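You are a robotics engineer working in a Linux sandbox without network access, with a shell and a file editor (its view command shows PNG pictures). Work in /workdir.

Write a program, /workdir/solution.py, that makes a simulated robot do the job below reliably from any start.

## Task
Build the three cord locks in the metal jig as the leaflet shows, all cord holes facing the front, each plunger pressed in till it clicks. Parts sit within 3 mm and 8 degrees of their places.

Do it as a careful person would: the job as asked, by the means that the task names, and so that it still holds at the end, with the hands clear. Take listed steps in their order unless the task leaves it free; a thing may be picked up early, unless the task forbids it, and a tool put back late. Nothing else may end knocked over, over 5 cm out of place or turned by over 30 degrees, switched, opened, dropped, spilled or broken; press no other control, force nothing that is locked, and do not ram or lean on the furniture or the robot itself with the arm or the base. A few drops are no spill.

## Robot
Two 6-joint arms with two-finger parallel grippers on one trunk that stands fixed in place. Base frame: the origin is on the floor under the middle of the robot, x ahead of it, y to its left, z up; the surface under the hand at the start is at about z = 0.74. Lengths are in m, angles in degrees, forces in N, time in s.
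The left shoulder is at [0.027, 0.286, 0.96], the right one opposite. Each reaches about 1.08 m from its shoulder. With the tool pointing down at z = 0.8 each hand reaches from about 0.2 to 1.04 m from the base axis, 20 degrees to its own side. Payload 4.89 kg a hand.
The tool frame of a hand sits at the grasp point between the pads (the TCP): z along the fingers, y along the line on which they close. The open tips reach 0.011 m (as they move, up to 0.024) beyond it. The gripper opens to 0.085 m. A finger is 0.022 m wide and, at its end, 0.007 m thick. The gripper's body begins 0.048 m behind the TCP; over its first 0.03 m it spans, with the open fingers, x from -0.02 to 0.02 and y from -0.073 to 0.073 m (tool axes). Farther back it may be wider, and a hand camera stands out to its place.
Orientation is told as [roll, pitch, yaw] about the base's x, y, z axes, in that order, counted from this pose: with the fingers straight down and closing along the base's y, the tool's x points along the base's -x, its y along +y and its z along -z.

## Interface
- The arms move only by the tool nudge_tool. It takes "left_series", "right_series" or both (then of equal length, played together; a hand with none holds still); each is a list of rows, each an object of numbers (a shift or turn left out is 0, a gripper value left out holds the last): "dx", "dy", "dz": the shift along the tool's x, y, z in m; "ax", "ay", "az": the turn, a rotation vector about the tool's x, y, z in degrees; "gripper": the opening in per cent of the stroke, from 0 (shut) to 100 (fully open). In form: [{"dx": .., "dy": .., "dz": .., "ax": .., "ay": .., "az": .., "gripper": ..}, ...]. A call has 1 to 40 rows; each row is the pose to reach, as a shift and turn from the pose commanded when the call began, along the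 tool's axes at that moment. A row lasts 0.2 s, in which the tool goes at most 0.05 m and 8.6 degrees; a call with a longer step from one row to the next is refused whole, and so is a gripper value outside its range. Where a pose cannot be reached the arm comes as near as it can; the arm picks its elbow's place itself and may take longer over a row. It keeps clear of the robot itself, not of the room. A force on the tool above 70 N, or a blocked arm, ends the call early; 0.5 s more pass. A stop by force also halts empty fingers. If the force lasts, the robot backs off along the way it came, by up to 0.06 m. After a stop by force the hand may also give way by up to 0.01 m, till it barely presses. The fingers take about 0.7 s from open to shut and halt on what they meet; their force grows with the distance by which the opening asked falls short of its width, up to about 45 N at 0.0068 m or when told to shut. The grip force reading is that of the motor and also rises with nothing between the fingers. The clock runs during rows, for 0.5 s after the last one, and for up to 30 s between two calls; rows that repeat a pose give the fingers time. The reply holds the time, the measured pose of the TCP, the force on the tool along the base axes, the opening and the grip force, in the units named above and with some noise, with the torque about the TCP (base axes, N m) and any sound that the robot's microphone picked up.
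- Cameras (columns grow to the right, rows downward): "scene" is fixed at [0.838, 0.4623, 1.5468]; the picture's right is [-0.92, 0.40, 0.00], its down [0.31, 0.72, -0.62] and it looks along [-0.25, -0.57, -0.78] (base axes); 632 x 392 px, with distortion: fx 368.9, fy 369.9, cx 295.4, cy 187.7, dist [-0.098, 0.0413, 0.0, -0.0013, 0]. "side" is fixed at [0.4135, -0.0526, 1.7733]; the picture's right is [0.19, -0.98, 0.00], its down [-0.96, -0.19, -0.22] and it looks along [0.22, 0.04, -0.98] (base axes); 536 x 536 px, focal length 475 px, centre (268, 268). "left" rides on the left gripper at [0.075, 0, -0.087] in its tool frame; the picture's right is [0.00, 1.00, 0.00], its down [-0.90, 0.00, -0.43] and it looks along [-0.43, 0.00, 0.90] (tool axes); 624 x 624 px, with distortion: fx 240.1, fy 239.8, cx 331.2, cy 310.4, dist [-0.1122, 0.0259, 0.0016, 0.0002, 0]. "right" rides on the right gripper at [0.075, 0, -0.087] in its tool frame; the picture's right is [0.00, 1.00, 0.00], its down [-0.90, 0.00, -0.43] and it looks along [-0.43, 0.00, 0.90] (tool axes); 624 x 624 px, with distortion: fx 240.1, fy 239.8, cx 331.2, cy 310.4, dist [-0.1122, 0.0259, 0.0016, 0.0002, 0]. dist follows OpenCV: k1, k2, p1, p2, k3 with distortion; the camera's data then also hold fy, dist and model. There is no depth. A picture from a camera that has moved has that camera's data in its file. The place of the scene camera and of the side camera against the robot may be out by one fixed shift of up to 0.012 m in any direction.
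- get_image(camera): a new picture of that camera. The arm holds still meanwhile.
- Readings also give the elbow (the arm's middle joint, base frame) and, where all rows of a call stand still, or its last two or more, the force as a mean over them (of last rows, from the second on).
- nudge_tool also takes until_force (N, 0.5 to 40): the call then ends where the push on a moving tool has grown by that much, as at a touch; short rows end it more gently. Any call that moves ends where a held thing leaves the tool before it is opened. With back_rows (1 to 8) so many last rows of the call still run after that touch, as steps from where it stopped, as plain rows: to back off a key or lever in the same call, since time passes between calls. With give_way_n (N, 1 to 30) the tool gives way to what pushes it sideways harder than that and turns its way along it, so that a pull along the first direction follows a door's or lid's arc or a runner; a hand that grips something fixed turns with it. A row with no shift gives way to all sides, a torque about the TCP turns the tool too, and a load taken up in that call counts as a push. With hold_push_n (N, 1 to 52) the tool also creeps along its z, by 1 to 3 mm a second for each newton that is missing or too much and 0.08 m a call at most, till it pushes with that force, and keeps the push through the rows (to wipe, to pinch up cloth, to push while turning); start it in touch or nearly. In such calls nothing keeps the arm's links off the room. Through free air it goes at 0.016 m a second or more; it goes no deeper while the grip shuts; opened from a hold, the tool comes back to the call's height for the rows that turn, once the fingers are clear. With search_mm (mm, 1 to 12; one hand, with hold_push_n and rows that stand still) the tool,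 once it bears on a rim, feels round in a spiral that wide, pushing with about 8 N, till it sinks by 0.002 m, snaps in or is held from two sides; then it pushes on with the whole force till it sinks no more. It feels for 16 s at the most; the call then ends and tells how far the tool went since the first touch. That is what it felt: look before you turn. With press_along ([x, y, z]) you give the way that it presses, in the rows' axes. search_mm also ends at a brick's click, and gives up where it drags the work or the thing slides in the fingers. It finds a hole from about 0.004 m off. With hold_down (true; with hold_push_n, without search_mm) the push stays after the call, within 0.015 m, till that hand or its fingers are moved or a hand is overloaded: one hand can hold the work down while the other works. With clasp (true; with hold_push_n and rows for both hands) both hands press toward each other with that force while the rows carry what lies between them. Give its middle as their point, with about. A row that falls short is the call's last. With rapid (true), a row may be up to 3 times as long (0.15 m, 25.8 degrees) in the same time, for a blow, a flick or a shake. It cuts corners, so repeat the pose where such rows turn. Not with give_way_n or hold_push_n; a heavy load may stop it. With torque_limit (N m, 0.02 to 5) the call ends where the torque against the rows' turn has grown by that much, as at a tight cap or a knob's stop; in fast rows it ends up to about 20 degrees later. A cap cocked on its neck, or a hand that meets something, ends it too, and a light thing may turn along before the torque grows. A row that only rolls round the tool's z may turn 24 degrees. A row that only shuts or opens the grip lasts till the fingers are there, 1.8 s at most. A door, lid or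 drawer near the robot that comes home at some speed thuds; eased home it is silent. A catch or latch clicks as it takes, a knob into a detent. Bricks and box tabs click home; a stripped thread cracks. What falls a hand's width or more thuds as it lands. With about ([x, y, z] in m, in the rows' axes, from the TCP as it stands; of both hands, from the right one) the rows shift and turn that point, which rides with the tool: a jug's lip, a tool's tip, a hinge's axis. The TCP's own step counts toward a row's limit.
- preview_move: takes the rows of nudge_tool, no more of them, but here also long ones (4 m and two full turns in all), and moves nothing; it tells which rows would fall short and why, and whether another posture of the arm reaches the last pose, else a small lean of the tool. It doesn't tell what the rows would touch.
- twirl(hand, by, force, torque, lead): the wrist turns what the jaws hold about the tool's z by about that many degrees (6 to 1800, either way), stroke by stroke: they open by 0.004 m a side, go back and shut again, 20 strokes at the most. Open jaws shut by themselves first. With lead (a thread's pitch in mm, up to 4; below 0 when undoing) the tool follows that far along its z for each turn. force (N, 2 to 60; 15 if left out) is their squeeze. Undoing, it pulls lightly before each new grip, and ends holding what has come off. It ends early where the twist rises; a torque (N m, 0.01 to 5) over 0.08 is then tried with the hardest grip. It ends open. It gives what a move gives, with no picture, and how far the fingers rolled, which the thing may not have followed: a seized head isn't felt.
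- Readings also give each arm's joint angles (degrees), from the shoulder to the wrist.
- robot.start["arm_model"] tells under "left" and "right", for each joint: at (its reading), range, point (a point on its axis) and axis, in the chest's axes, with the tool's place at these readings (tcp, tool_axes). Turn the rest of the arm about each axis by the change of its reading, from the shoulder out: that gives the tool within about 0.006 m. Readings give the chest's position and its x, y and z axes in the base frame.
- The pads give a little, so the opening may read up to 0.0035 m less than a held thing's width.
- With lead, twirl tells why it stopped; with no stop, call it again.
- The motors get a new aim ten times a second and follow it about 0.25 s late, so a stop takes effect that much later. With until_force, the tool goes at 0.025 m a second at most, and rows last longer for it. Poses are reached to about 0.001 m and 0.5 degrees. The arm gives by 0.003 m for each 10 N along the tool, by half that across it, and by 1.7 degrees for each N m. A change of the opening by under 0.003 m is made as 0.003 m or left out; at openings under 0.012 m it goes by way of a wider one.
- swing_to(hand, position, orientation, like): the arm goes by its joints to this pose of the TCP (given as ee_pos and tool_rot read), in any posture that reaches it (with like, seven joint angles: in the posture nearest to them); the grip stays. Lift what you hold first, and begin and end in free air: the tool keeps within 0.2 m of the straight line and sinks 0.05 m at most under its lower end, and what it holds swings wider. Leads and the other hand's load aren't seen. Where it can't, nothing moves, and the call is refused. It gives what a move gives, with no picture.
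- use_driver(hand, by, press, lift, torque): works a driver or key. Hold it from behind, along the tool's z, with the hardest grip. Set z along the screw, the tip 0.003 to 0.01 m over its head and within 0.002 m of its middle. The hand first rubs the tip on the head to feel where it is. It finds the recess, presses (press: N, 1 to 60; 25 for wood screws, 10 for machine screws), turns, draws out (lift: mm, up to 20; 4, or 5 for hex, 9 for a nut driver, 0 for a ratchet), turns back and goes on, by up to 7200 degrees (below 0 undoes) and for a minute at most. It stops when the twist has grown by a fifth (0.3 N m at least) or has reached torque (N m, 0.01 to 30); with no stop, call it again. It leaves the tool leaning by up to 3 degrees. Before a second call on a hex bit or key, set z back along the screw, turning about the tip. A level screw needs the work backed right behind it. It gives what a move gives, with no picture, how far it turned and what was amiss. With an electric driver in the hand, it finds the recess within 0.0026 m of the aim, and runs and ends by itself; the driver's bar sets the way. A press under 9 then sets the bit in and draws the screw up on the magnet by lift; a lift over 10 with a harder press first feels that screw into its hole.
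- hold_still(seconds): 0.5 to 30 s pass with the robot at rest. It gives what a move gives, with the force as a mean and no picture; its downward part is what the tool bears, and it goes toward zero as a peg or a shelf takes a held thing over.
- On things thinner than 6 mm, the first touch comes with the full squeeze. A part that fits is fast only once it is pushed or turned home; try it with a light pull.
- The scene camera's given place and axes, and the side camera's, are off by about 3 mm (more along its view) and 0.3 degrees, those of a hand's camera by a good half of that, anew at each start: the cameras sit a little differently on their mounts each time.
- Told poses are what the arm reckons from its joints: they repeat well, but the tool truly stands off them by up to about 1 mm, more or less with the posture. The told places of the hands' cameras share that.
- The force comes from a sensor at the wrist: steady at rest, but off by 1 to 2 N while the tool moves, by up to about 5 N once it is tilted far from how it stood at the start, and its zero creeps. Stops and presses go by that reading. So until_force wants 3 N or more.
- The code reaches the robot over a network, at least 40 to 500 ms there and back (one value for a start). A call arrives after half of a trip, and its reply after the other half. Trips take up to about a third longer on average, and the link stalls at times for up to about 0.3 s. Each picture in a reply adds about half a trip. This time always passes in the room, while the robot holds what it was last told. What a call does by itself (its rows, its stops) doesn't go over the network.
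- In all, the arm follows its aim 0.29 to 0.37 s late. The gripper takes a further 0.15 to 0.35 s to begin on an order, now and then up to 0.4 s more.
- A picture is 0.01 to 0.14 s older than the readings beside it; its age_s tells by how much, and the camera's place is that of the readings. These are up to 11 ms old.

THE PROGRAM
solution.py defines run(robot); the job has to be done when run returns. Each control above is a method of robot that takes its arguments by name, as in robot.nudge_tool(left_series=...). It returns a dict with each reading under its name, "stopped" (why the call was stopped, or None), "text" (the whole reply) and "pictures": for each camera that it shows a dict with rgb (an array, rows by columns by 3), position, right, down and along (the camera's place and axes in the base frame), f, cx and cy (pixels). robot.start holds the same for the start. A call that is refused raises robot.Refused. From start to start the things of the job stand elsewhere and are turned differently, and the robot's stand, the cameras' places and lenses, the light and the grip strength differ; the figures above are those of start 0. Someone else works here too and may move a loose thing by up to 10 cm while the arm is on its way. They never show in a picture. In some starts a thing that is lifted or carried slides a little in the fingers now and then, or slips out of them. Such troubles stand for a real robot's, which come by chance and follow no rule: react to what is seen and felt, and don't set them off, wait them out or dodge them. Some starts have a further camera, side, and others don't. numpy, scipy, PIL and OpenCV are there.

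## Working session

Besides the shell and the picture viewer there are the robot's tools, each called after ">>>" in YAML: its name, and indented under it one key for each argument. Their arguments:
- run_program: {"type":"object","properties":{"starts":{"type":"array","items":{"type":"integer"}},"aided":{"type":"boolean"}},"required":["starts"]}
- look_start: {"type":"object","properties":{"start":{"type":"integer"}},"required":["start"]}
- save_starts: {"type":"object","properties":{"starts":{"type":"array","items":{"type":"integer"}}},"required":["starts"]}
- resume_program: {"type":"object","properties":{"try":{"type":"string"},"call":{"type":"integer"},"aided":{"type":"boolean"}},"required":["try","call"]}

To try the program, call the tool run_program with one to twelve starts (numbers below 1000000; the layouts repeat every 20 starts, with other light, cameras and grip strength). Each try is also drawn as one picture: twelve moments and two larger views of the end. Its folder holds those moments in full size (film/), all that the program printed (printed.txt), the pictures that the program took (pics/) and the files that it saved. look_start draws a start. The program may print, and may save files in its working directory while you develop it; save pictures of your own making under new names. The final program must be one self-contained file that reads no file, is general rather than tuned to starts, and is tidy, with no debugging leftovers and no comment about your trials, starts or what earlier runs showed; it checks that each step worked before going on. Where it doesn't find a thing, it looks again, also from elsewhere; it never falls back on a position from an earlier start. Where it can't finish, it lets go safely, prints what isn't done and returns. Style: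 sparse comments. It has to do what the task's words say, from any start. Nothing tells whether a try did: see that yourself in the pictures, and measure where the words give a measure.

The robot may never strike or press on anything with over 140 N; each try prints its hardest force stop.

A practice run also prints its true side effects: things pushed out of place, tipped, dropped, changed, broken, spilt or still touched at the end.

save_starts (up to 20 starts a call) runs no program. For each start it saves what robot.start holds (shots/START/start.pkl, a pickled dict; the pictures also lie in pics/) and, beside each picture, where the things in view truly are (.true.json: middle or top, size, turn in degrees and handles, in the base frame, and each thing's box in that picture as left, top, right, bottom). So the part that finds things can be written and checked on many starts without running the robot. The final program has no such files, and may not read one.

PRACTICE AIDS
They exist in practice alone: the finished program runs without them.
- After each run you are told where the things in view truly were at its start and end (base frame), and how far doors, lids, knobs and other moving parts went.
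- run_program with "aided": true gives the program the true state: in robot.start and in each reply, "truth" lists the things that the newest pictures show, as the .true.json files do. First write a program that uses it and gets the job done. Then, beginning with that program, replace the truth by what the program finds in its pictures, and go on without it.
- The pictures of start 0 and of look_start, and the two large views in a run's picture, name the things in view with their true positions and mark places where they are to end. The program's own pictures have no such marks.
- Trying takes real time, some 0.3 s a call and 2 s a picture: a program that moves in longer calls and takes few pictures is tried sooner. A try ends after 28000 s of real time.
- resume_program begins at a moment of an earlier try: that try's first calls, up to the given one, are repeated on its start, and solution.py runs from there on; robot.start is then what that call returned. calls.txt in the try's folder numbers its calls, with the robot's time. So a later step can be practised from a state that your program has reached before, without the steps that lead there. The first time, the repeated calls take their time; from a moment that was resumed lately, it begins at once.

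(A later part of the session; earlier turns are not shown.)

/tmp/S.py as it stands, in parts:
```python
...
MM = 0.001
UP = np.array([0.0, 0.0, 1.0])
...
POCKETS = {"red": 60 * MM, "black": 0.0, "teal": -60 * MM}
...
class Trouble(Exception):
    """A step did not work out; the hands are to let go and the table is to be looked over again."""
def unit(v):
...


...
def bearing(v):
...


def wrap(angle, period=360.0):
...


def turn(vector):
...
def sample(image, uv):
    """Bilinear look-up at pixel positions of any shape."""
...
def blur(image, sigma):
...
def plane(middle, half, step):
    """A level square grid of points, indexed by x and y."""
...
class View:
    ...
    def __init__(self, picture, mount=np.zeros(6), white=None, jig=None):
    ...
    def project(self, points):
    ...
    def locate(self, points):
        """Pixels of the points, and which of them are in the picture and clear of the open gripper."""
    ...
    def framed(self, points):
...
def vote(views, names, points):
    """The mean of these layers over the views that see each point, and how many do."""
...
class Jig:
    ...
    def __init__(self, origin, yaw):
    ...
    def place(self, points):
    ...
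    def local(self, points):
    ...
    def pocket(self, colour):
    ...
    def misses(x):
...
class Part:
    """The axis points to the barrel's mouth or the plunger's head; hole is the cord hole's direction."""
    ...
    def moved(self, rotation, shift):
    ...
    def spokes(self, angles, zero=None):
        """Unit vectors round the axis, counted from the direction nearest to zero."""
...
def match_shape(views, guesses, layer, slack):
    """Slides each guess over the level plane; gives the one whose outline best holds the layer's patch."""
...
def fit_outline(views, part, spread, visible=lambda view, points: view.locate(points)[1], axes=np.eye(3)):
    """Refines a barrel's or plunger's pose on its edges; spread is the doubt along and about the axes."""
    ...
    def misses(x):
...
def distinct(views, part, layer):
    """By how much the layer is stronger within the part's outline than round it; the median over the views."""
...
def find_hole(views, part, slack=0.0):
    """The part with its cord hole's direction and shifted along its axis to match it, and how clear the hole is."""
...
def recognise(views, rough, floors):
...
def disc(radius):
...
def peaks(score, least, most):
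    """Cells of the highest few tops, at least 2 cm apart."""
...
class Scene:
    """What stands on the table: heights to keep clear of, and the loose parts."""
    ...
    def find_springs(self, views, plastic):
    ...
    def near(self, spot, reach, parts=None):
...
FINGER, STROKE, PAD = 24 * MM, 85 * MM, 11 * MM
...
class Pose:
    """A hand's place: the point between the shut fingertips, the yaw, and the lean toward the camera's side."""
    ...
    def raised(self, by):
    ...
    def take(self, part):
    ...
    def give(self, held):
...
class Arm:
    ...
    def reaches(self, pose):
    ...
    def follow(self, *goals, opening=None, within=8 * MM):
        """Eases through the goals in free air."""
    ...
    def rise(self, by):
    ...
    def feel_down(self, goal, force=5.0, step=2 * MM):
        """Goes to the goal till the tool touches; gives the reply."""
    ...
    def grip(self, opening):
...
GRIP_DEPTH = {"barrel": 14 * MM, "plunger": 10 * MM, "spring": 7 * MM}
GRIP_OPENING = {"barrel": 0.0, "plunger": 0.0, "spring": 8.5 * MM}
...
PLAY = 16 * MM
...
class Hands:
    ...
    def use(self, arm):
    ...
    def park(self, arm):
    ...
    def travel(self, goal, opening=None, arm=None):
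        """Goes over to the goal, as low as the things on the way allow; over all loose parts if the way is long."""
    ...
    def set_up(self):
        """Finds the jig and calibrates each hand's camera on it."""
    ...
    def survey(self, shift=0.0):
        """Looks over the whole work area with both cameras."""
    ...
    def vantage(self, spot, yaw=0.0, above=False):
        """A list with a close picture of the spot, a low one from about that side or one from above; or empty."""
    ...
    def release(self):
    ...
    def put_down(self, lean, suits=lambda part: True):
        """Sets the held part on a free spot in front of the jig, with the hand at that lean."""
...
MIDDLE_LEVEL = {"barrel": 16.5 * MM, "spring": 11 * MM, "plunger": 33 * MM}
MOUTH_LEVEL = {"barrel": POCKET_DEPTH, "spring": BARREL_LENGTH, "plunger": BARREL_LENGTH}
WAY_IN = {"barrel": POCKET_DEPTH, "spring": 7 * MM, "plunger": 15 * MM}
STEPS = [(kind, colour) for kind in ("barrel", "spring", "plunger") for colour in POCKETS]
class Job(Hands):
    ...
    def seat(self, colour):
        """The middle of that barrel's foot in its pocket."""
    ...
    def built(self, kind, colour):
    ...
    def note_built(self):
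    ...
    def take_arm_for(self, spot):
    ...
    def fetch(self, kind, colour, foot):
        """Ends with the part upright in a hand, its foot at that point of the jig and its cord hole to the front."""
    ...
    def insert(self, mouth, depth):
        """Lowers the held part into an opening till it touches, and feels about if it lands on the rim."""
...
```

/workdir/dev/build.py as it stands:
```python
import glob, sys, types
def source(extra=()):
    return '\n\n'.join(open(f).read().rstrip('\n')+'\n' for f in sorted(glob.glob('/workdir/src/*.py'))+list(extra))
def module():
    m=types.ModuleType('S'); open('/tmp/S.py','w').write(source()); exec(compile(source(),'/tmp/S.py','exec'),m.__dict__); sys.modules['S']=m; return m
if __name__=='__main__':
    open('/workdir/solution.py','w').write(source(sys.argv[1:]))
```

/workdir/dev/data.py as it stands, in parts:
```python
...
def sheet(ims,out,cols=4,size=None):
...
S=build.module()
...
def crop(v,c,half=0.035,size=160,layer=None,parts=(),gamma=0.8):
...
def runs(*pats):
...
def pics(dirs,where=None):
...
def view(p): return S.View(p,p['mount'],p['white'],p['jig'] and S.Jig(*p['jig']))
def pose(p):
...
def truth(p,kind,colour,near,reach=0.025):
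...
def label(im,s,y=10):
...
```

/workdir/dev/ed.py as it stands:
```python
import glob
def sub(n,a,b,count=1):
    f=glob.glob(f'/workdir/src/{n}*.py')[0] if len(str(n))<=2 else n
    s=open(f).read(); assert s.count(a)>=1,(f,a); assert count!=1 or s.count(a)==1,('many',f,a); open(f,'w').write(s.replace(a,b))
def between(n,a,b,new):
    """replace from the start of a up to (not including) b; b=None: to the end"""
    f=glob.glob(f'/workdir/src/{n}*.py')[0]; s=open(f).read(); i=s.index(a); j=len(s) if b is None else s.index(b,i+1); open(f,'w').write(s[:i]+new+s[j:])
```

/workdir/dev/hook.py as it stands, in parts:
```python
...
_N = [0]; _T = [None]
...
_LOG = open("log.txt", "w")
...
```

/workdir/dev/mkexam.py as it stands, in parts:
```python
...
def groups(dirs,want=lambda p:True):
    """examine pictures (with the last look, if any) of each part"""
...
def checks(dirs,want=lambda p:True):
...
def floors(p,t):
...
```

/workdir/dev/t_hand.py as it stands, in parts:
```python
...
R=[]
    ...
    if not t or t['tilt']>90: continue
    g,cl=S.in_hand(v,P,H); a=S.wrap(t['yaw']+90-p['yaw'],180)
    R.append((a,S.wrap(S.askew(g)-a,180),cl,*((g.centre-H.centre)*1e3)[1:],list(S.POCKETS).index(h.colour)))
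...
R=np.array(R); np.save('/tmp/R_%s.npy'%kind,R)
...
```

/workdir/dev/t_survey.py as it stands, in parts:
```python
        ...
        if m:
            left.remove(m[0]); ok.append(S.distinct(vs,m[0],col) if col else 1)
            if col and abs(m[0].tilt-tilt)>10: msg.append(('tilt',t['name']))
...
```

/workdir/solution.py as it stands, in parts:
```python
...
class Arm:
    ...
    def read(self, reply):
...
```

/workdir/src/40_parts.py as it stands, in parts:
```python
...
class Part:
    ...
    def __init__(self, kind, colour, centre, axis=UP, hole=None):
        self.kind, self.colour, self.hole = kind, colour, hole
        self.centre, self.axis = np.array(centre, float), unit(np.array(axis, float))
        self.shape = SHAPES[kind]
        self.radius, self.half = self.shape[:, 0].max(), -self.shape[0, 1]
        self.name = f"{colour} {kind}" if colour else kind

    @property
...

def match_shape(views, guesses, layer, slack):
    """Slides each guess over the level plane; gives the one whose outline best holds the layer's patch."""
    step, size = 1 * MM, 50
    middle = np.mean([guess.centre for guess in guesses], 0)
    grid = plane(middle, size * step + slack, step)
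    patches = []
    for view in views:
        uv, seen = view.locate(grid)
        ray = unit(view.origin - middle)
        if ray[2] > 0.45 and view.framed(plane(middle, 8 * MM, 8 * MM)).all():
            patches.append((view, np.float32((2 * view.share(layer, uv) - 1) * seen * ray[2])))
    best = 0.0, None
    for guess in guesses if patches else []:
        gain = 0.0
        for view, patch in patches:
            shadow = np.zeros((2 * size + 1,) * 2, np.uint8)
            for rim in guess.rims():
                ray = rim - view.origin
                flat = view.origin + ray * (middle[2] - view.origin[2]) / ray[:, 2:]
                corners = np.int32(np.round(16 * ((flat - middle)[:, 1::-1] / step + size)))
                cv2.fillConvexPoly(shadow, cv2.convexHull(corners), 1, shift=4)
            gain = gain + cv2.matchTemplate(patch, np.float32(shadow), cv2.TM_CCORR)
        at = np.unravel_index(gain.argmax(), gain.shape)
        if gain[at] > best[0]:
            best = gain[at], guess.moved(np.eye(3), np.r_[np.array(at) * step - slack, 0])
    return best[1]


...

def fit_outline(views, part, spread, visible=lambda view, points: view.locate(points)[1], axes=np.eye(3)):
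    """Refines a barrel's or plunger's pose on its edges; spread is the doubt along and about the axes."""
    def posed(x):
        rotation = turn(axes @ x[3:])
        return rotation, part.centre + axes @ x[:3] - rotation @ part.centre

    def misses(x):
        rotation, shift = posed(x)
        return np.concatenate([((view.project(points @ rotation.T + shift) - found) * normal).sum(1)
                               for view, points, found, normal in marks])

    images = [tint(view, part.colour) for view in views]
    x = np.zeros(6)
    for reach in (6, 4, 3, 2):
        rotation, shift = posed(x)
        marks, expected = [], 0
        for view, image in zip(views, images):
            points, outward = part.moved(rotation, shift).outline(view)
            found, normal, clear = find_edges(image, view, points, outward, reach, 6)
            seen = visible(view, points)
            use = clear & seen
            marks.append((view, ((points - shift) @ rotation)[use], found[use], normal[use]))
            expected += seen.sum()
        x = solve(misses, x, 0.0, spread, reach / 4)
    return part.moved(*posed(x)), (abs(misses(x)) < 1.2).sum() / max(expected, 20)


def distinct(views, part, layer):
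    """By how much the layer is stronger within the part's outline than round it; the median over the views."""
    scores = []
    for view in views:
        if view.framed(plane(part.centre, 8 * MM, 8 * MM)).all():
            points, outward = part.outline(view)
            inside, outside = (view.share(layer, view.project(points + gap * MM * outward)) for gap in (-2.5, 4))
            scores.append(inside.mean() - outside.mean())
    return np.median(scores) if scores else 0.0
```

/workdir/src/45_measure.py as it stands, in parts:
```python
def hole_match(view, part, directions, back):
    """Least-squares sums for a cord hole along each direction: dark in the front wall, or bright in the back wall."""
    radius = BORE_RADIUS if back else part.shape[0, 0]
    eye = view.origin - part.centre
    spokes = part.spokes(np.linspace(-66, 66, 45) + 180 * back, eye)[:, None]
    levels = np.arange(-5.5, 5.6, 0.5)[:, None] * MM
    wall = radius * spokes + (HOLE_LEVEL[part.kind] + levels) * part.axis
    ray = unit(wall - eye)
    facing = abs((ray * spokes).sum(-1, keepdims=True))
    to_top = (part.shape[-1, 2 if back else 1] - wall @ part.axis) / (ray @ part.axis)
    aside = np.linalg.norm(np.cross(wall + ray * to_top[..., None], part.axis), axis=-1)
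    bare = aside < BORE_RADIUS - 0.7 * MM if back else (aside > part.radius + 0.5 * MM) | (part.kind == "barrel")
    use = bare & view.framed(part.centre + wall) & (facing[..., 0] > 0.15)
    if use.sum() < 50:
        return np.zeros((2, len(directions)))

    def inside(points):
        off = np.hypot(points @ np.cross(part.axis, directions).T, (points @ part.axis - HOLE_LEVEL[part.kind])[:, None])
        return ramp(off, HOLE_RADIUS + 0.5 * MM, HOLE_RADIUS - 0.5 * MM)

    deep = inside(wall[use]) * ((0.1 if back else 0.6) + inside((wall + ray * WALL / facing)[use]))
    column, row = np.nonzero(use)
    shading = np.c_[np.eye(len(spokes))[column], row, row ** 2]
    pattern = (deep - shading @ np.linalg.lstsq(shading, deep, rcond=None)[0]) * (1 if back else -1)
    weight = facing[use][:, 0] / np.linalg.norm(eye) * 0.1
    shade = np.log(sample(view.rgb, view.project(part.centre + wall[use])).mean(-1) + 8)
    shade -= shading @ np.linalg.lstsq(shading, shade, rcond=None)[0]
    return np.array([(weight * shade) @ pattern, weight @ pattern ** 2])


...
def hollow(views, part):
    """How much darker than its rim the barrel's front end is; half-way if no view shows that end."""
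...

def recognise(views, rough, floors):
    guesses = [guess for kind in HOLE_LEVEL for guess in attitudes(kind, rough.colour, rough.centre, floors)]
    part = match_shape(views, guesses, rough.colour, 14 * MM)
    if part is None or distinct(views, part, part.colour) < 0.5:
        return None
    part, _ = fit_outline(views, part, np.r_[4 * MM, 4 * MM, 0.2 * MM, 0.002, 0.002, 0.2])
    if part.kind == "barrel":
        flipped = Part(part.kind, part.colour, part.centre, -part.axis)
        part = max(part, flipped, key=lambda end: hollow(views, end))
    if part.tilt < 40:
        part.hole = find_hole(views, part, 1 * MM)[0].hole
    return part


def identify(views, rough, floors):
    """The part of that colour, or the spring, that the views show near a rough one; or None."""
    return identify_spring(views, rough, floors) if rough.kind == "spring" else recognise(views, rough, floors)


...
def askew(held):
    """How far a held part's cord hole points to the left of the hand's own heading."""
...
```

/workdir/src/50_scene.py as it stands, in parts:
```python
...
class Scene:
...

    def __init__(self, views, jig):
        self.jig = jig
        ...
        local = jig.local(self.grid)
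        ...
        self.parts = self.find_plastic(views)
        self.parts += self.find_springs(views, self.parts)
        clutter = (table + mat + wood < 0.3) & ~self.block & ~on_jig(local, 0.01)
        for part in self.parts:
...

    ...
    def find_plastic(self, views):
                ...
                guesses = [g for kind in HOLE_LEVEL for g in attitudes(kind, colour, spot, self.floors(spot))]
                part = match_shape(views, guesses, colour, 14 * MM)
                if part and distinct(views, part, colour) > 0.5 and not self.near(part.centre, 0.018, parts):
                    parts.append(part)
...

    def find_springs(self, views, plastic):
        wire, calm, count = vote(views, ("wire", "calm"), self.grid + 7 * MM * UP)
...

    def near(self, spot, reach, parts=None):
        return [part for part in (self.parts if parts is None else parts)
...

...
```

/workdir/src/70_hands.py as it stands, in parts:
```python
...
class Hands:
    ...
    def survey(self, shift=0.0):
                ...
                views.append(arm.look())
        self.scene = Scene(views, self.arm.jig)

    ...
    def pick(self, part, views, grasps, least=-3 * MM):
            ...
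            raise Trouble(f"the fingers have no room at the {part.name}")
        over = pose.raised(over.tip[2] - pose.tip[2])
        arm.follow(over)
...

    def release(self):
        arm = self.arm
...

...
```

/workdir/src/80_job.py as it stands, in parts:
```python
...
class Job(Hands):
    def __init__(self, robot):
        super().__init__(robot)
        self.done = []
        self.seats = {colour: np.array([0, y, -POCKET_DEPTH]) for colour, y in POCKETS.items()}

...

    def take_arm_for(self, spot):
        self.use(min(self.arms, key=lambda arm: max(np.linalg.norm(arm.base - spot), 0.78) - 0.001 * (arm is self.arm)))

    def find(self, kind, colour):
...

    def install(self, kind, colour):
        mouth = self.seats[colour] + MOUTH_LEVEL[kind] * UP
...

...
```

```bash
cd /workdir && python - <<'EOF'
import sys; sys.path.insert(0,'/workdir/dev')
from ed import *
between(45,'def in_hand(','def askew','''def grip_line(view, pose):
    """Where along the tool's y the picture shows the middle between the fingers."""
    step = 0.1 * MM
    across, down = np.arange(-260, 261)[:, None] * step, np.arange(-26, 0, 0.5)[:, None, None] * MM
    shade = sample(blur(view.grey, 0.6), view.project(pose.tip + (across * [0, 1, 0] + down * UP + [PAD, 0, 0]) @ pose.axes.T))
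    edges = np.sqrt(abs(ndimage.gaussian_filter(shade, 2, order=(0, 1))))
    edges -= edges.mean(1, keepdims=True)
    mirror = cv2.matchTemplate(edges, np.ascontiguousarray(edges[:, -51:49:-1]), cv2.TM_CCORR)[0]
    return (mirror.argmax() - 50) * step / 2


def in_hand(view, pose, held):
    """The held part as a picture shows it, or None if its cord hole cannot be made out."""
    held = held.moved(np.eye(3), [0, grip_line(view, pose) - held.centre[1], 0])
    if held.kind == "spring":
        return held
    seen, clarity = find_hole([view], pose.give(held), 4 * MM)
    return pose.take(seen), clarity


''')
EOF
python dev/t_hand.py plunger > /tmp/b.txt &  python dev/t_exam.py | paste - - - | cut -c1-220; wait; tail -4 /tmp/b.txt
```

```text
('barrel', 'black', 'left') 7 	   [-0.15  0.44  0.67  0.01  0.11  0.44 -0.07  5.73  0.43  0.94] 	   [0.43 0.91 0.8  0.49 0.85 0.5  1.06 1.21 0.17 0.03] 3.31
('barrel', 'black', 'right') 1 	   [-0.3   1.56  0.52  0.48  0.97  0.28 -0.65  7.7   0.5   0.98] 	   [0. 0. 0. 0. 0. 0. 0. 0. 0. 0.] 7.7
('barrel', 'red', 'left') 7 	   [-0.15 -0.17  0.62 -0.04 -0.05  0.73 -0.3   5.98 -0.29  0.99] 	   [0.82 0.76 0.78 0.64 0.62 0.44 0.88 0.86 0.25 0.01] 4.19
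('barrel', 'red', 'right') 2 	   [-0.48  0.42  0.39 -0.34  0.44  0.35  0.82  6.48  0.    1.  ] 	   [1.14 0.32 0.12 0.7  0.09 0.11 0.3  1.08 0.   0.  ] 5.4
('barrel', 'teal', 'left') 8 	   [-0.23  0.17  0.72 -0.05  0.21  0.83 -0.01  5.92 -0.06  0.97] 	   [0.64 0.65 0.76 0.64 0.73 0.46 0.4  2.24 0.17 0.03] 1.41
('barrel', 'teal', 'right') 1 	   [ 0.2   0.56  0.52  0.38  0.47  0.48 -0.39  6.29  0.    0.98] 	   [0. 0. 0. 0. 0. 0. 0. 0. 0. 0.] 6.29
('plunger', 'black', 'right') 6 	   [-0.6  -0.05 -0.31 -0.07  0.34 -1.3  -1.67  2.83  1.08  0.72] 	   [0.39 0.31 0.3  0.5  0.39 0.21 1.31 0.57 0.19 0.01] 2.15
('plunger', 'red', 'right') 6 	   [ 0.05  0.38 -0.31  0.08  0.32 -0.9  -1.22  2.58  0.58  0.89] 	   [0.27 0.38 0.3  0.33 0.4  0.39 2.19 0.95 0.34 0.06] 0.93
('plunger', 'teal', 'right') 6 	   [-0.19  0.45 -0.31  0.28  0.3  -1.13 -1.46  2.95  1.    0.84] 	   [0.65 0.72 0.3  0.54 0.46 0.24 0.8  0.3  0.   0.01] 2.5
0 5 37 err -0.93 +- 1.56  outward 0.48 +- 1.72  clarity min 0.91 med 1.42 dz -0.03 +- 0.94
5 15 6 err 1.31 +- 1.77  outward 0.45 +- 2.15  clarity min 0.88 med 1.27 dz -0.25 +- 0.48
15 25 19 err -0.25 +- 0.96  outward 0.48 +- 0.87  clarity min 0.99 med 1.27 dz 0.16 +- 0.69
25 40 13 err -0.64 +- 1.75  outward -0.53 +- 1.79  clarity min 0.82 med 1.35 dz 0.08 +- 1.21
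```

```bash
cd /workdir && python - <<'EOF'
import sys; sys.path.insert(0,'/workdir/dev')
from ed import *
sub(45,'''    return pose.take(seen), clarity
''','''    seen = pose.take(seen)
    if clarity < 0.65 or abs(askew(seen)) > ASKEW_LIMIT:
        return None
    if abs(askew(seen) - askew(held)) < 6:
        seen.hole = unit(2 * seen.hole + held.hole * np.sign(held.hole @ seen.hole))
    return seen
''')
sub(45,'def hole_match(','''ASKEW_LIMIT = 36.0
COIL_RADIUS = 5.3 * MM


def hole_match(''')
sub('dev/t_hand.py','g,cl=S.in_hand(v,P,H);','H.hole=S.UP*0+[0,1,0]; g=S.in_hand(v,P,H); cl=1\n    if g is None: print("none",p["file"]); continue\n   ')
EOF
cat >> src/45_measure.py <<'EOF'


def coil_in_bore(view, barrel):
    """How much of a bright coil a picture from above shows down in the barrel."""
    radii = np.arange(2.5, 7.3, 0.25) * MM
    coil = barrel.centre + 1 * MM * UP + radii[:, None, None] * barrel.spokes(np.arange(0, 360, 6))
    shade = np.log(sample(view.rgb, view.project(coil)).min(-1) + 15)
    ridge = shade - np.maximum(np.minimum.accumulate(shade), np.minimum.accumulate(shade[::-1])[::-1])
    return np.sort(ridge[abs(radii - COIL_RADIUS) < 1.2 * MM].max(0))[20:].mean()
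EOF
cat > dev/t_check.py <<'EOF'
import sys; sys.path.insert(0,'/workdir/dev')
from mkexam import *
ims=[];R={}
for g in checks(runs('011*')):
    kind,col=g[0]['step']; vs=[view(p) for p in g]; J=vs[0].jig; seat=J.pocket(col)
    b=S.Part('barrel',col,seat+0.0165*S.UP); top=J.origin[2]
    tb=truth(g[0],'barrel',col,b.centre) or truth(g[1],'barrel',col,b.centre)
    if kind!='plunger':
        f,ag=S.fit_outline(vs,b,np.r_[2*MM,2*MM,2*MM,0.002,0.002,0.002],lambda v,P:v.framed(P)&(P[:,2]>top+2*MM))
        h,sc=S.find_hole(vs[:1],f,1*MM)
        r=np.r_[(f.centre-tb['centre'])*1e3,(f.centre-b.centre)[2]*1e3,ag,S.wrap(S.bearing(h.hole)-tb['yaw']-90,180),sc,S.hollow(vs,f),S.coil_in_bore(vs[1],f)]
        ims.append((kind,r[-1],label(crop(vs[1],f.centre,0.014,80,gamma=0.6),'%.2f'%r[-1])))
    else:
        q=S.Part('plunger',col,seat+0.033*S.UP)
        f,ag=S.fit_outline(vs,q,np.r_[2*MM,2*MM,4*MM,0.002,0.002,0.002],lambda v,P:v.framed(P)&(P[:,2]>q.centre[2]+9*MM))
        h,sc=S.find_hole(vs[:1],S.Part('barrel',col,np.r_[f.centre[:2],b.centre[2]]),1*MM)
        r=np.r_[(f.centre-q.centre)*1e3,ag,S.wrap(S.bearing(h.hole)-tb['yaw']-90,180),sc,S.hollow(vs[1:],b)]
        ims.append((kind,0,crop(vs[0],f.centre-0.005*S.UP,0.024,80,gamma=0.6)))
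    R.setdefault(kind,[]).append(r)
for k,r in R.items(): r=np.array(r); print(k,len(r),'\n mean',r.mean(0),'\n std ',r.std(0),'\n min ',r.min(0),'\n max ',r.max(0))
sheet([m[2] for m in sorted(ims,key=lambda m:m[:2])],'v/a.png',17)
EOF
python dev/t_check.py
```

```text
barrel 24 
 mean [-0.25  0.    0.55 -0.06  0.82  0.16  6.25  0.52  0.06] 
 std  [0.62 0.68 0.71 0.38 0.09 0.51 0.7  0.04 0.04] 
 min  [-1.29 -1.49 -1.02 -0.85  0.66 -0.88  5.02  0.41  0.01] 
 max  [0.95 1.11 1.9  0.67 1.   1.52 7.62 0.61 0.17]
spring 24 
 mean [-0.29  0.17  0.38  0.03  0.82 -2.13  4.01  0.49  0.8 ] 
 std  [0.65 0.57 0.51 0.25 0.09 3.96 1.11 0.04 0.18] 
 min  [ -1.3   -1.26  -0.64  -0.45   0.56 -13.8    1.61   0.41   0.29] 
 max  [1.42 1.08 1.42 0.53 0.94 1.32 6.26 0.57 1.15]
plunger 18 
 mean [ 0.11  0.19 -0.51  0.99 -0.04  3.28 -0.16] 
 std  [0.66 0.38 0.22 0.02 0.81 0.68 0.05] 
 min  [-1.13 -0.64 -0.99  0.93 -1.58  2.26 -0.25] 
 max  [ 1.14  0.69 -0.16  1.    1.12  4.68 -0.09]
```

View /workdir/v/a.png

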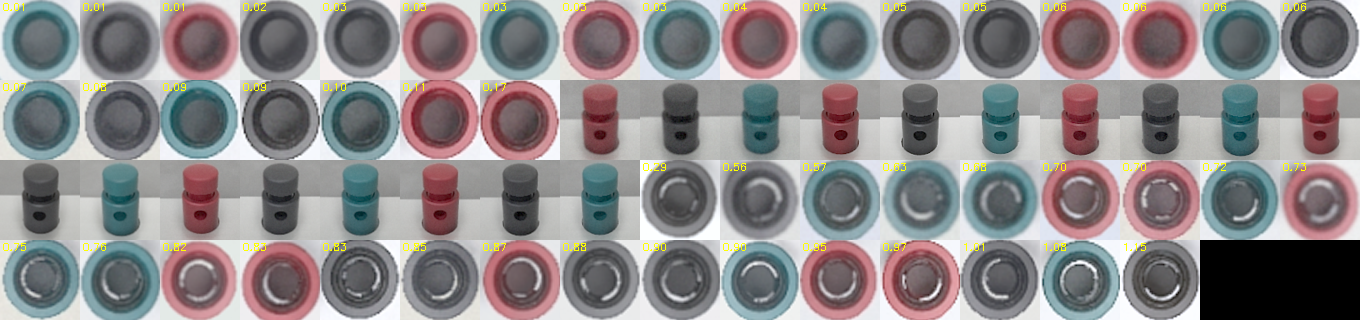

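```bash
cd /workdir && python - <<'EOF'
import sys; sys.path.insert(0,'/workdir/dev')
from ed import *
between(45,'def coil_in_bore',None,'''def coil_in_bore(view, barrel):
    """How much of a bright coil a picture from above shows down in the barrel."""
    radii = np.arange(3.0, 7.3, 0.25) * MM
    coil = barrel.centre + 1 * MM * UP + radii[:, None, None] * barrel.spokes(np.arange(0, 360, 4))
    shade = np.log(ndimage.uniform_filter1d(sample(view.rgb, view.project(coil)).mean(-1), 9, mode="wrap") + 15)
    ridge = shade - np.maximum(np.minimum.accumulate(shade), np.minimum.accumulate(shade[::-1])[::-1])
    return np.sort(ridge[abs(radii - COIL_RADIUS) < 1.2 * MM].max(0))[45:].mean()


def spring_from_above(view, spot):
    """The spring near the spot: a ring of wire round a calm middle if it stands, a striped patch if it lies."""
    step = 0.4 * MM
    grid = plane(spot, 0.03, step)
    uv, seen = view.locate(grid)
    shade = np.log(sample(view.grey, uv) + 10)
    slopes = np.stack([ndimage.gaussian_filter(shade, 1.0, order) for order in ((1, 0), (0, 1))], -1)
    fine = slopes - ndimage.gaussian_filter(slopes, (4, 4, 0))
    busy = np.float32(np.sqrt(np.linalg.norm(fine, axis=-1)) * seen)
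    offsets = plane(np.zeros(3), 13 * MM, step)
    radius = np.linalg.norm(offsets, axis=-1) / MM

    def mean(image, mask):
        return cv2.filter2D(np.float32(image), -1, np.float32(mask / mask.sum()))

    sectors = (bearing(offsets.T).T // 60) % 6
    coil = np.min([mean(busy, (abs(radius - 5.3) < 1.4) & (sectors == k)) for k in range(6)], 0)
    score = (coil + mean(busy, radius < 7.2)) / 2 - mean(busy, (radius > 9.5) & (radius < 12.5))
    score *= np.linalg.norm(grid - spot, axis=-1) < 0.017
    at = np.unravel_index(score.argmax(), score.shape)
    core = fine[np.linalg.norm(grid - grid[at], axis=-1) < 3 * MM]
    wide = fine[np.linalg.norm(grid - grid[at], axis=-1) < 6.5 * MM]
    strength, axes = np.linalg.eigh(wide.T @ wide)
    return grid[at], score[at], (core ** 2).mean() / (wide ** 2).mean(), 1 - strength[0] / strength[1], bearing(axes[:, 1])
''')
EOF
cat > dev/t_spring.py <<'EOF'
import sys; sys.path.insert(0,'/workdir/dev')
from mkexam import *
R=[];ims=[]
for g in groups(runs('011*'),lambda p:p['rough'][0]=='spring'):
    c=g[0]['rough'][2]; t=truth(g[1],'spring',None,c) or truth(g[0],'spring',None,c)
    v=view(g[1]); spot=np.r_[c[:2],g[0]['jig'][0][2]-0.016+0.009]
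    q,sc,core,coh,yaw=S.spring_from_above(v,spot)
    neg=S.spring_from_above(v,spot+[0.03,0.03,0])[1]
    r=np.r_[((q-t['centre'])*1e3)[:2] if t else (99,99),sc*10,neg*10,core,coh,t['tilt'] if t else -1]
    if not t or t['tilt']>10: print(g[0]['file'],r,yaw,t and t['yaw'])
    else: R.append(r)
    ims.append(label(crop(v,q,0.014,80),'%.2f %.2f'%(core,coh)))
r=np.array(R); print(len(r),'\n mean',r.mean(0),'\n std ',r.std(0),'\n min ',r.min(0),'\n max ',r.max(0))
sheet(ims,'v/a.png',17)
C={0:[],1:[]}
for p in pics(runs('009*','01*'),lambda p:('inspect' in p['where'] and p['step'][0]=='spring') or ('in_place' in p['where'] and p['step'][0]!='plunger' and abs(p['lean'])<2)):
    v=view(p); b=S.Part('barrel',p['step'][1],v.jig.pocket(p['step'][1])+0.0165*S.UP)
    f,_=S.fit_outline([v],b,np.r_[2*MM,2*MM,.1*MM,0.002,0.002,0.002])
    C[p['step'][0]=='spring'].append(S.coil_in_bore(v,f))
print(np.sort(C[0])[-6:],np.sort(C[1])[:8])
EOF
python dev/t_spring.py
```

```text
011_start77/p049 [ 0.38 -1.17  1.94  0.04  1.53  0.86 90.  ] 97.947426 -176.0
24 
 mean [0.1  0.14 2.16 0.19 0.09 0.22 0.  ] 
 std  [0.65 0.67 0.27 0.41 0.06 0.12 0.  ] 
 min  [-1.11 -1.07  1.58  0.02  0.04  0.04  0.  ] 
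 max  [1.69 1.2  2.76 1.99 0.32 0.53 0.  ]
[0.06 0.06 0.07 0.07 0.08 0.13] [0.04 0.27 0.3  0.39 0.41 0.42 0.45 0.49]
```

View /workdir/v/a.png

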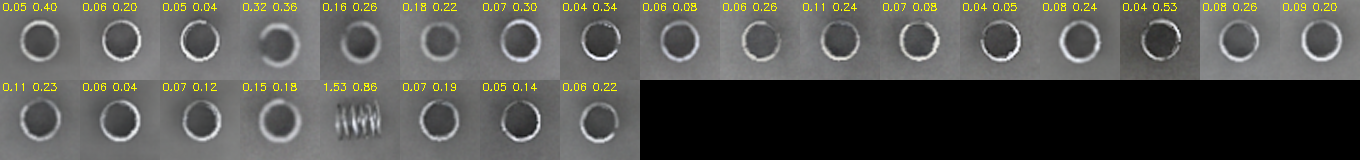

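```bash
cd /workdir && python - <<'EOF'
import sys; sys.path.insert(0,'/workdir/dev')
from ed import *
between(45,'def spring_from_above',None,'''def spring_from_above(view, floor):
    """The spring near that spot of its floor: a ring round a calm middle if it stands, a striped patch if it lies."""
    step = 0.4 * MM
    grid = plane(floor + 9 * MM * UP, 0.03, step)
    uv, seen = view.locate(grid)
    shade = np.log(sample(view.grey, uv) + 10)
    slopes = np.stack([ndimage.gaussian_filter(shade, 1.0, order) for order in ((1, 0), (0, 1))], -1)
    slopes -= ndimage.gaussian_filter(slopes, (4, 4, 0))
    busy = np.float32(np.sqrt(np.linalg.norm(slopes, axis=-1)) * seen)
    offsets = plane(np.zeros(3), 13 * MM, step) / MM
    radius, sectors = np.linalg.norm(offsets, axis=-1), bearing(offsets.T).T // 60 % 6

    def mean(mask):
        return cv2.filter2D(busy, -1, np.float32(mask / mask.sum()))

    def top(score, middle, reach):
        cell = np.where(np.linalg.norm((grid - middle)[..., :2], axis=-1) < reach, score, -1).argmax()
        return grid.reshape(-1, 3)[cell], score.flat[cell]

    ring = abs(radius - COIL_RADIUS / MM) < 1.4
    weakest = np.min([mean(ring & (sectors == k)) for k in range(6)], 0)
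    spot, score = top((weakest + mean(radius < 7.2)) / 2 - mean((radius > 9.5) & (radius < 12.5)), floor, 0.017)
    if score < 0.06:
        return None
    core, whole = (slopes[np.linalg.norm(grid - spot, axis=-1) < reach * MM] for reach in (3.0, 6.5))
    if (core ** 2).mean() < 0.7 * (whole ** 2).mean():
        spot, _ = top(mean(ring) - mean(radius < 3.5) / 2 - mean(abs(radius - 8) < 1) / 2, spot, 3 * MM)
        return Part("spring", None, spot - 2 * MM * UP)
    axis = np.r_[np.linalg.eigh(whole.T @ whole)[1][:, 1], 0]
    along, across = abs(offsets @ axis), abs(offsets @ np.cross(UP, axis))
    body = (along < 7.5) & (across < 6)
    spot, _ = top(mean(body) - mean((along < 10) & (across < 8.5) & ~body), spot, 4 * MM)
    return Part("spring", None, spot - 3 * MM * UP, axis)


def recognise_spring(views, rough, floors):
    steepest = max(views, key=lambda view: unit(view.origin - rough.centre)[2])
    springs = filter(None, (spring_from_above(steepest, np.r_[rough.centre[:2], floor]) for floor in floors))
    return max(springs, key=lambda spring: distinct(views, spring), default=None)


def identify(views, rough, floors):
    """The part of that colour, or the spring, that the views show near a rough one, the last view too; or None."""
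    part = views and (recognise_spring if rough.kind == "spring" else recognise_plastic)(views, rough, floors)
    last = part and match_shape(views[-1:], [part], 6 * MM)
    if last and np.linalg.norm(last.centre - part.centre) < 3.5 * MM and distinct(views, part) > 0.3:
        return part
    return None
''')
between(45,'def identify(views','def grip_line','')
sub(45,'def recognise(views','def recognise_plastic(views')
sub(45,'match_shape(views, guesses, rough.colour, 14 * MM)','match_shape(views, guesses, 14 * MM)')
sub(45,'distinct(views, part, part.colour)','distinct(views, part)')
sub(40,'def match_shape(views, guesses, layer, slack):','def match_shape(views, guesses, slack):')
sub(40,"""best holds the layer's patch.\"\"\"
    step, size = 1 * MM, 50""","""best holds the patch of its stuff.\"\"\"
    step, size, layer = 1 * MM, 50, guesses[0].layer""")
sub(40,'def distinct(views, part, layer):','def distinct(views, part):')
sub(40,'"""By how much the layer is stronger within the part\'s outline than round it; the median over the views."""','"""How much more of the part\'s stuff there is within its outline than round it; the median over the views."""')
sub(40,'view.share(layer, view.project(points + gap','view.share(part.layer, view.project(points + gap')
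sub(40,'''        self.name = f"{colour} {kind}" if colour else kind
''','''        self.name, self.layer = (kind, "lines") if kind == "spring" else (f"{colour} {kind}", colour)
''')
sub(50,'match_shape(views, guesses, colour, 14 * MM)','match_shape(views, guesses, 14 * MM)')
sub(50,'distinct(views, part, colour)','distinct(views, part)')
sub('dev/t_survey.py','S.distinct(vs,m[0],col)','S.distinct(vs,m[0])')
# scene: springs on busy ground
sub(50,'def __init__(self, views, jig):','def __init__(self, views, jig, earlier=None):')
sub(50,'''        self.parts += self.find_springs(views, self.parts)
''','''        self.parts += self.find_springs(views, earlier)
''')
between(50,'    def find_springs','    def near(','''    def find_springs(self, views, earlier):
        """Patches of wire on the bare table; then, on the jig and the blocks, such as were not there at first."""
        wire, calm, count = vote(views, ("wire", "calm"), self.grid + 7 * MM * UP)
        share = blur(wire * count / (calm * count + 0.7), 1.2)
        score = share - 0.8 * cv2.dilate(share, disc(0.024) - np.pad(disc(0.017), 3))
        spots = self.grid + (self.floor - self.table + 7 * MM)[..., None] * UP
        grain = blur(vote(views, ["lines"], spots)[0], 1.2)
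        self.first_grain = earlier.at(earlier.first_grain, self.grid) if earlier else grain
        springs = []
        for cell in peaks(score * self.open, 0.25, 6) + peaks((grain - self.first_grain) * self.open, 0.3, 12):
            if not self.near(spots[cell], 0.017, self.parts + springs):
                springs.append(Part("spring", None, spots[cell]))
        return springs

''')
sub(70,'self.scene = Scene(views, self.arm.jig)','self.scene = Scene(views, self.arm.jig, self.scene)')
between(70,'        over = pose.raised(over.tip[2] - pose.tip[2])','    def release(','''        arm.follow(pose.raised(over.tip[2] - pose.tip[2]))
        self.grasp(seen, pose, opening)
        return rest

    def grasp(self, part, pose, opening):
        """Goes down from above the pose and shuts the fingers on the part."""
        arm = self.arm
        arm.grip(opening)
        self.misses.append(pose)
        if arm.feel_down(pose, 6.0, 3 * MM)["stopped"]:
            raise Trouble(f"the fingers met something at the {part.name}")
        arm.grip(GRIP_OPENING[part.kind])
        if not opening - PLAY - 4 * MM < arm.width < opening - PLAY / 2 + 3 * MM:
            raise Trouble(f"the fingers did not close on the {part.name}")
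        self.misses.pop()
        self.scene.parts = [other for other in self.scene.parts if other is not part]
        arm.held = arm.pose.take(part)
        arm.held.centre[1] = 0.0

''')
between(80,'    def install(',None,'''    def press_again(self, colour):
        """Presses on the plunger's head with shut fingers."""
        arm = self.arm
        head = Pose(self.seat(colour) + (MIDDLE_LEVEL["plunger"] + 15 * MM) * UP, arm.pose.yaw)
        arm.grip(0.0)
        arm.follow(head.raised(0.01))
        for force in (25.0, 40.0):
            if not arm.clicked:
                arm.feel_down(head.raised(-0.025), force, 1 * MM)
        arm.rise(0.025)

    def install(self, kind, colour):
        mouth = self.seats[colour] + MOUTH_LEVEL[kind] * UP
        self.fetch(kind, colour, mouth + 8 * MM * UP)
        arm = self.arm
        arm.clicked = False
        self.insert(arm.jig.place(mouth), WAY_IN[kind])
        if kind == "plunger":
            arm.feel_down(arm.pose.raised(-0.02), 20.0, 1 * MM)
            self.pressed[colour] = arm.clicked
        self.release()
        if kind == "plunger" and not arm.clicked:
            self.press_again(colour)
            self.pressed[colour] = arm.clicked

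    def in_place(self, kind, colour, tolerance):
        """Whether close pictures show the part where it belongs; a barrel's cord hole within the tolerance."""
        self.take_arm_for(self.seat(colour), stay=True)
        jig, spot = self.arm.jig, self.seat(colour) + 0.02 * UP
        views = self.vantage(spot) + self.vantage(spot, above=True)
        if len(views) < 2:
            raise Trouble(f"there is no clear view of the {colour} pocket")
        barrel = self.built("barrel", colour)
        goal = self.built(kind, colour) if kind == "plunger" else barrel
        level = goal.centre[2] + 9 * MM if kind == "plunger" else jig.origin[2] + 2 * MM
        seen, agreement = fit_outline(views, goal, np.r_[2 * MM, 2 * MM, 3 * MM, 0.002, 0.002, 0.002], level)
        if agreement < 0.4 or abs(seen.centre - goal.centre).max() > 3 * MM:
            return False
        if kind == "plunger":
            return hollow(views[1:], barrel) < 0.15
        if kind == "spring":
            if coil_in_bore(views[1], seen) < 0.19:
                again = self.vantage(spot, -np.copysign(60, self.arm.pose.yaw), above=True)
                if not again or coil_in_bore(again[0], seen) < 0.19:
                    return False
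        else:
            seen, clarity = find_hole(views[:1], seen, 1 * MM)
            if hollow(views, seen) < 0.25 or clarity < 1.5 or abs(wrap(bearing(seen.hole) - jig.yaw, 180)) > tolerance:
                return False
        pocket = np.array([0, POCKETS[colour]])
        self.seats[colour][:2] = pocket + np.clip(jig.local(seen.centre)[:2] - pocket, -1 * MM, 1 * MM)
        return True

    def take_out(self, colour):
        """Moves a plunger that fell into its barrel to the table, where its cord hole can be seen."""
        plunger = self.built("plunger", colour)
        pose = Pose(plunger.centre + (plunger.half - GRIP_DEPTH["plunger"]) * UP, 0)
        self.travel(pose.raised(0.03), STROKE)
        self.grasp(plunger, pose, 2 * plunger.radius + PLAY)
        self.arm.rise(0.025)
        self.put_down(0)

    def let_go(self):
        """Frees the working hand; what it holds goes onto the table."""
        arm = self.arm
        if arm.held:
            arm.rise(0.02)
            self.put_down(arm.pose.lean)
        else:
            arm.grip(arm.width + 10 * MM)
            arm.rise(0.03)

    def work_on(self, kind, colour):
        """Tries a step till it is seen to be done; after a mishap it looks the table over from other places."""
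        for attempt, shift in enumerate((0.0, 0.0, 0.04, -0.04, 0.0, 0.07, -0.07)):
            tolerance = min(3.0 + attempt, 6.0)
            try:
                if attempt:
                    self.let_go()
                if attempt or self.scene is None:
                    self.survey(shift)
                    self.note_built()
                if (attempt or kind == "spring" and self.unsure) and self.in_place(kind, colour, tolerance):
                    if kind != "plunger" or colour in self.pressed:
                        return self.pressed.get(colour, True)
                    self.take_out(colour)
                self.install(kind, colour)
                if self.in_place(kind, colour, tolerance):
                    return self.pressed.get(colour, True)
                print(f"The {colour} lock's {kind} does not sit right; looking again.")
            except Trouble as trouble:
                self.unsure |= kind == "spring"
                print(f"At the {colour} lock's {kind}, {trouble}; looking again.")
        return False

    def build(self):
        self.set_up()
        for kind, colour in STEPS:
            earlier = STEPS[:STEPS.index((kind, colour))]
            if all(step in self.done for step in earlier if step[1] == colour) and self.work_on(kind, colour):
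                self.done.append((kind, colour))
                self.note_built()

    def withdraw(self):
        for _ in range(3):
            try:
                self.let_go()
                return self.park(self.arm)
            except Trouble as trouble:
                print(f"While withdrawing, {trouble}.")


def run(robot):
    job = Job(robot)
    try:
        job.build()
    except Trouble as trouble:
        print(f"Stopping: {trouble}.")
    finally:
        job.withdraw()
        left = [f"{kind} of the {colour} lock" for kind, colour in STEPS if (kind, colour) not in job.done]
        print("Not done: " + ", ".join(left) + "." if left else "All three cord locks are built.")
''')
sub(80,"        self.done = []\n","        self.done, self.pressed, self.unsure = [], {}, False\n")
sub(80,'''    def take_arm_for(self, spot):
        self.use(min(self.arms, key=lambda arm: max(np.linalg.norm(arm.base - spot), 0.78) - 0.001 * (arm is self.arm)))
''','''    def take_arm_for(self, spot, stay=False):
        if not (stay and self.arm.reaches(Pose(spot + 0.08 * UP, 0))):
            self.use(min(self.arms, key=lambda arm: max(np.linalg.norm(arm.base - spot), 0.78) - 0.001 * (arm is self.arm)))
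''')
sub(40,'def fit_outline(views, part, spread, visible=lambda view, points: view.locate(points)[1], axes=np.eye(3)):','def fit_outline(views, part, spread, level=0.0):')
sub(40,'on its edges; spread is the doubt along and about the axes."""','on its edges above a level; spread is the doubt in shift and turn."""')
sub(40,'turn(axes @ x[3:])','turn(x[3:])')
sub(40,'part.centre + axes @ x[:3] -','part.centre + x[:3] -')
sub(40,'seen = visible(view, points)','seen = view.framed(points) & (points[:, 2] > level)')
sub(45,'np.r_[4 * MM, 4 * MM, 0.2 * MM, 0.002, 0.002, 0.2])','np.r_[4 * MM, 4 * MM, 0.2 * MM, 0.002, 0.002, 0.2], max(floors))')
EOF
cat > dev/t_ident.py <<'EOF'
import sys,time; sys.path.insert(0,'/workdir/dev')
from mkexam import *
R={}
for g in groups(runs(*sys.argv[1:])):
    kind,col,c,ax=g[0]['rough']; t=truth(g[-1],kind,col,c)
    vs=[view(p) for p in g]; fl=floors(g[0],t)
    f=S.identify(vs,S.Part(kind,col,c,ax),fl)
    if not t or not f:
        if t or f: print(g[0]['file'],len(g),kind,col,t and t['tilt'],f and f.name)
        continue
    e=0 if f.hole is None else S.wrap(S.bearing(f.hole)-t['yaw']-90,180)
    last=S.match_shape(vs[-1:],[f],6*MM)
    r=np.r_[(f.centre-t['centre'])*1e3,e,abs(f.tilt-t['tilt']),S.distinct(vs,f),S.distinct(vs[-1:],f),np.linalg.norm(last.centre-f.centre)*1e3]
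    R.setdefault((kind,t['tilt']>10),[]).append(r)
    if f.kind!=kind or np.abs(r[:3]).max()>2 or abs(e)>6 or r[4]>10: print(g[0]['file'],f.name,r)
for k,r in sorted(R.items()): r=np.array(r); print(k,len(r),'mean',r.mean(0),'std',r.std(0)[:4],'min',r.min(0)[5:7],'max',r.max(0)[7].round(1))
EOF
python dev/t_ident.py '011*6?' > /tmp/b.txt & python dev/t_ident.py '011*7?'; wait; cat /tmp/b.txt
```

```text
('barrel', False) 13 mean [0.05 0.48 0.74 0.21 0.04 0.98 0.98 0.23] std [0.64 0.76 0.4  0.58] min [0.91 0.91] max 1.0
('barrel', True) 1 mean [0.56 1.29 1.25 0.   0.04 0.73 0.81 2.24] std [0. 0. 0. 0.] min [0.73 0.81] max 2.2
('plunger', False) 10 mean [-0.03  0.18 -1.29 -1.35  0.04  0.94  0.98  0.2 ] std [0.5  0.35 0.24 0.83] min [0.87 0.9 ] max 1.0
('plunger', True) 8 mean [-0.36  0.1  -0.65  0.    0.76  0.91  0.96  0.  ] std [0.28 0.36 0.14 0.  ] min [0.87 0.94] max 0.0
('spring', False) 12 mean [-0.04  0.04 -0.06  0.    0.    1.    1.    0.92] std [0.69 0.65 0.54 0.  ] min [0.99 1.  ] max 2.0
('spring', True) 1 mean [ 0.38 -0.37 -0.9   0.    0.    1.    1.    1.  ] std [0. 0. 0. 0.] min [1. 1.] max 1.0
('barrel', False) 13 mean [-0.2  -0.11  0.27 -0.18  0.05  0.95  0.97  0.54] std [0.47 0.55 0.4  0.94] min [0.74 0.83] max 2.0
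('barrel', True) 3 mean [-0.14  0.14  0.33  0.    0.06  0.92  0.97  0.33] std [0.53 0.47 0.39 0.  ] min [0.76 0.9 ] max 1.0
('plunger', False) 9 mean [ 0.08  0.44 -1.12 -1.71  0.04  0.95  0.98  0.  ] std [0.45 0.47 0.24 1.9 ] min [0.8  0.83] max 0.0
('plunger', True) 6 mean [ 0.06  0.19 -0.57  0.    0.05  1.    1.    0.17] std [0.77 0.37 0.22 0.  ] min [1.   0.99] max 1.0
('spring', False) 12 mean [-0.03  0.17 -0.25  0.    0.    0.98  0.98  1.29] std [0.37 0.52 0.44 0.  ] min [0.91 0.91] max 2.0
```

```bash
cd /workdir && cat > dev/t_scene.py <<'EOF'
import sys,resource; sys.path.insert(0,'/workdir/dev')
from mkexam import *
def surveys(d):
    g=[]
    for p in pics([d],lambda p:'survey' in p['where']):
        g.append(p)
        if len(g)==12: yield g; g=[]
if __name__=='__main__':
  for d in runs(*sys.argv[1:]):
    sc=None
    for g in surveys(d):
        vs=[view(p) for p in g]; sc=S.Scene(vs,vs[-1].jig,sc); del vs
        T={}
        for p in g:
            for t in p['truth'] or []:
                if 'cord lock' in t['name']: T[t['name'],round(t['centre'][0],2),round(t['centre'][1],2)]=t
        J=sc.jig; seat=lambda c:abs(J.local(np.array(c))[0])<0.004 and min(abs(J.local(np.array(c))[1]-y) for y in S.POCKETS.values())<0.004
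        miss=[(t['name'],t['centre']) for t in T.values() if not seat(t['centre']) and not any(q.name.split()[0]==t['name'].replace('cord lock ','').split()[0] and np.linalg.norm((q.centre-t['centre'])[:2])<0.007 for q in sc.parts)]
        extra=[(q.name,(q.centre*1e3).astype(int).tolist()) for q in sc.parts if not any(np.linalg.norm((q.centre-t['centre'])[:2])<0.007 for t in T.values())]
        print(g[0]['file'],'miss',miss,'extra',extra)
  print(resource.getrusage(0).ru_maxrss//1000,'MB')
EOF
python dev/t_scene.py '011*6[89]' '011*75' '010*57' | cut -c1-330
```

```text
011_start68/p013 miss [] extra [('spring', [525, -300, 746])]
011_start68/p031 miss [] extra [('spring', [525, -300, 746]), ('spring', [802, 134, 746]), ('spring', [812, 152, 746]), ('spring', [812, 117, 746]), ('spring', [542, 487, 746])]
011_start69/p013 miss [] extra [('black plunger', [504, -256, 749]), ('spring', [511, -277, 747])]
011_start69/p029 miss [] extra [('spring', [511, -279, 747]), ('spring', [516, 25, 747]), ('spring', [536, -1, 747]), ('spring', [838, 448, 747]), ('spring', [528, 118, 747]), ('spring', [526, 155, 747]), ('spring', [838, 490, 747]), ('spring', [841, 428, 747])]
011_start75/p013 miss [] extra [('spring', [728, -349, 748])]
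011_start75/p051 miss [] extra [('spring', [728, -349, 748]), ('spring', [563, -84, 748]), ('spring', [886, 375, 748]), ('spring', [736, -34, 764])]
010_start57/p013 miss [] extra []
010_start57/p060 miss [] extra [('spring', [688, -241, 747]), ('spring', [643, 435, 747])]
311 MB
```

```bash
cd /workdir && python - <<'EOF'
import sys; sys.path.insert(0,'/workdir/dev')
from ed import *
sub(50,"self.parts += self.find_springs(views, earlier)","self.parts += self.find_springs(views, known, earlier)")
sub(50,"def find_springs(self, views, earlier):","def find_springs(self, views, busy, earlier):")
sub(50,"peaks((grain - self.first_grain) * self.open, 0.3, 12)","peaks((grain - self.first_grain) * self.open * busy, 0.3, 12)")
EOF
cat >> dev/hook.py <<'EOF'
_in_hand = in_hand
def in_hand(view, pose, held):
    r = _in_hand(view, pose, held)
    _LOG.write("INHAND %s %s\n" % (held.name, None if r is None else (np.round((r.centre - held.centre) * 1e3, 1), round(askew(held), 1), round(askew(r), 1))))
    return r
_identify = identify
def identify(views, rough, floors):
    r = _identify(views, rough, floors)
    _LOG.write("IDENT p%d %s -> %s\n" % (_N[0], rough.name, r and (r.name, np.round(r.centre * 1e3, 1), round(r.tilt), r.hole is not None and round(bearing(r.hole)))))
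    return r
EOF
python dev/build.py dev/hook.py && python -c "import ast;ast.parse(open('solution.py').read())" && python -m pyflakes solution.py 2>/dev/null | head; grep -c "" solution.py
```

```text
1409
```

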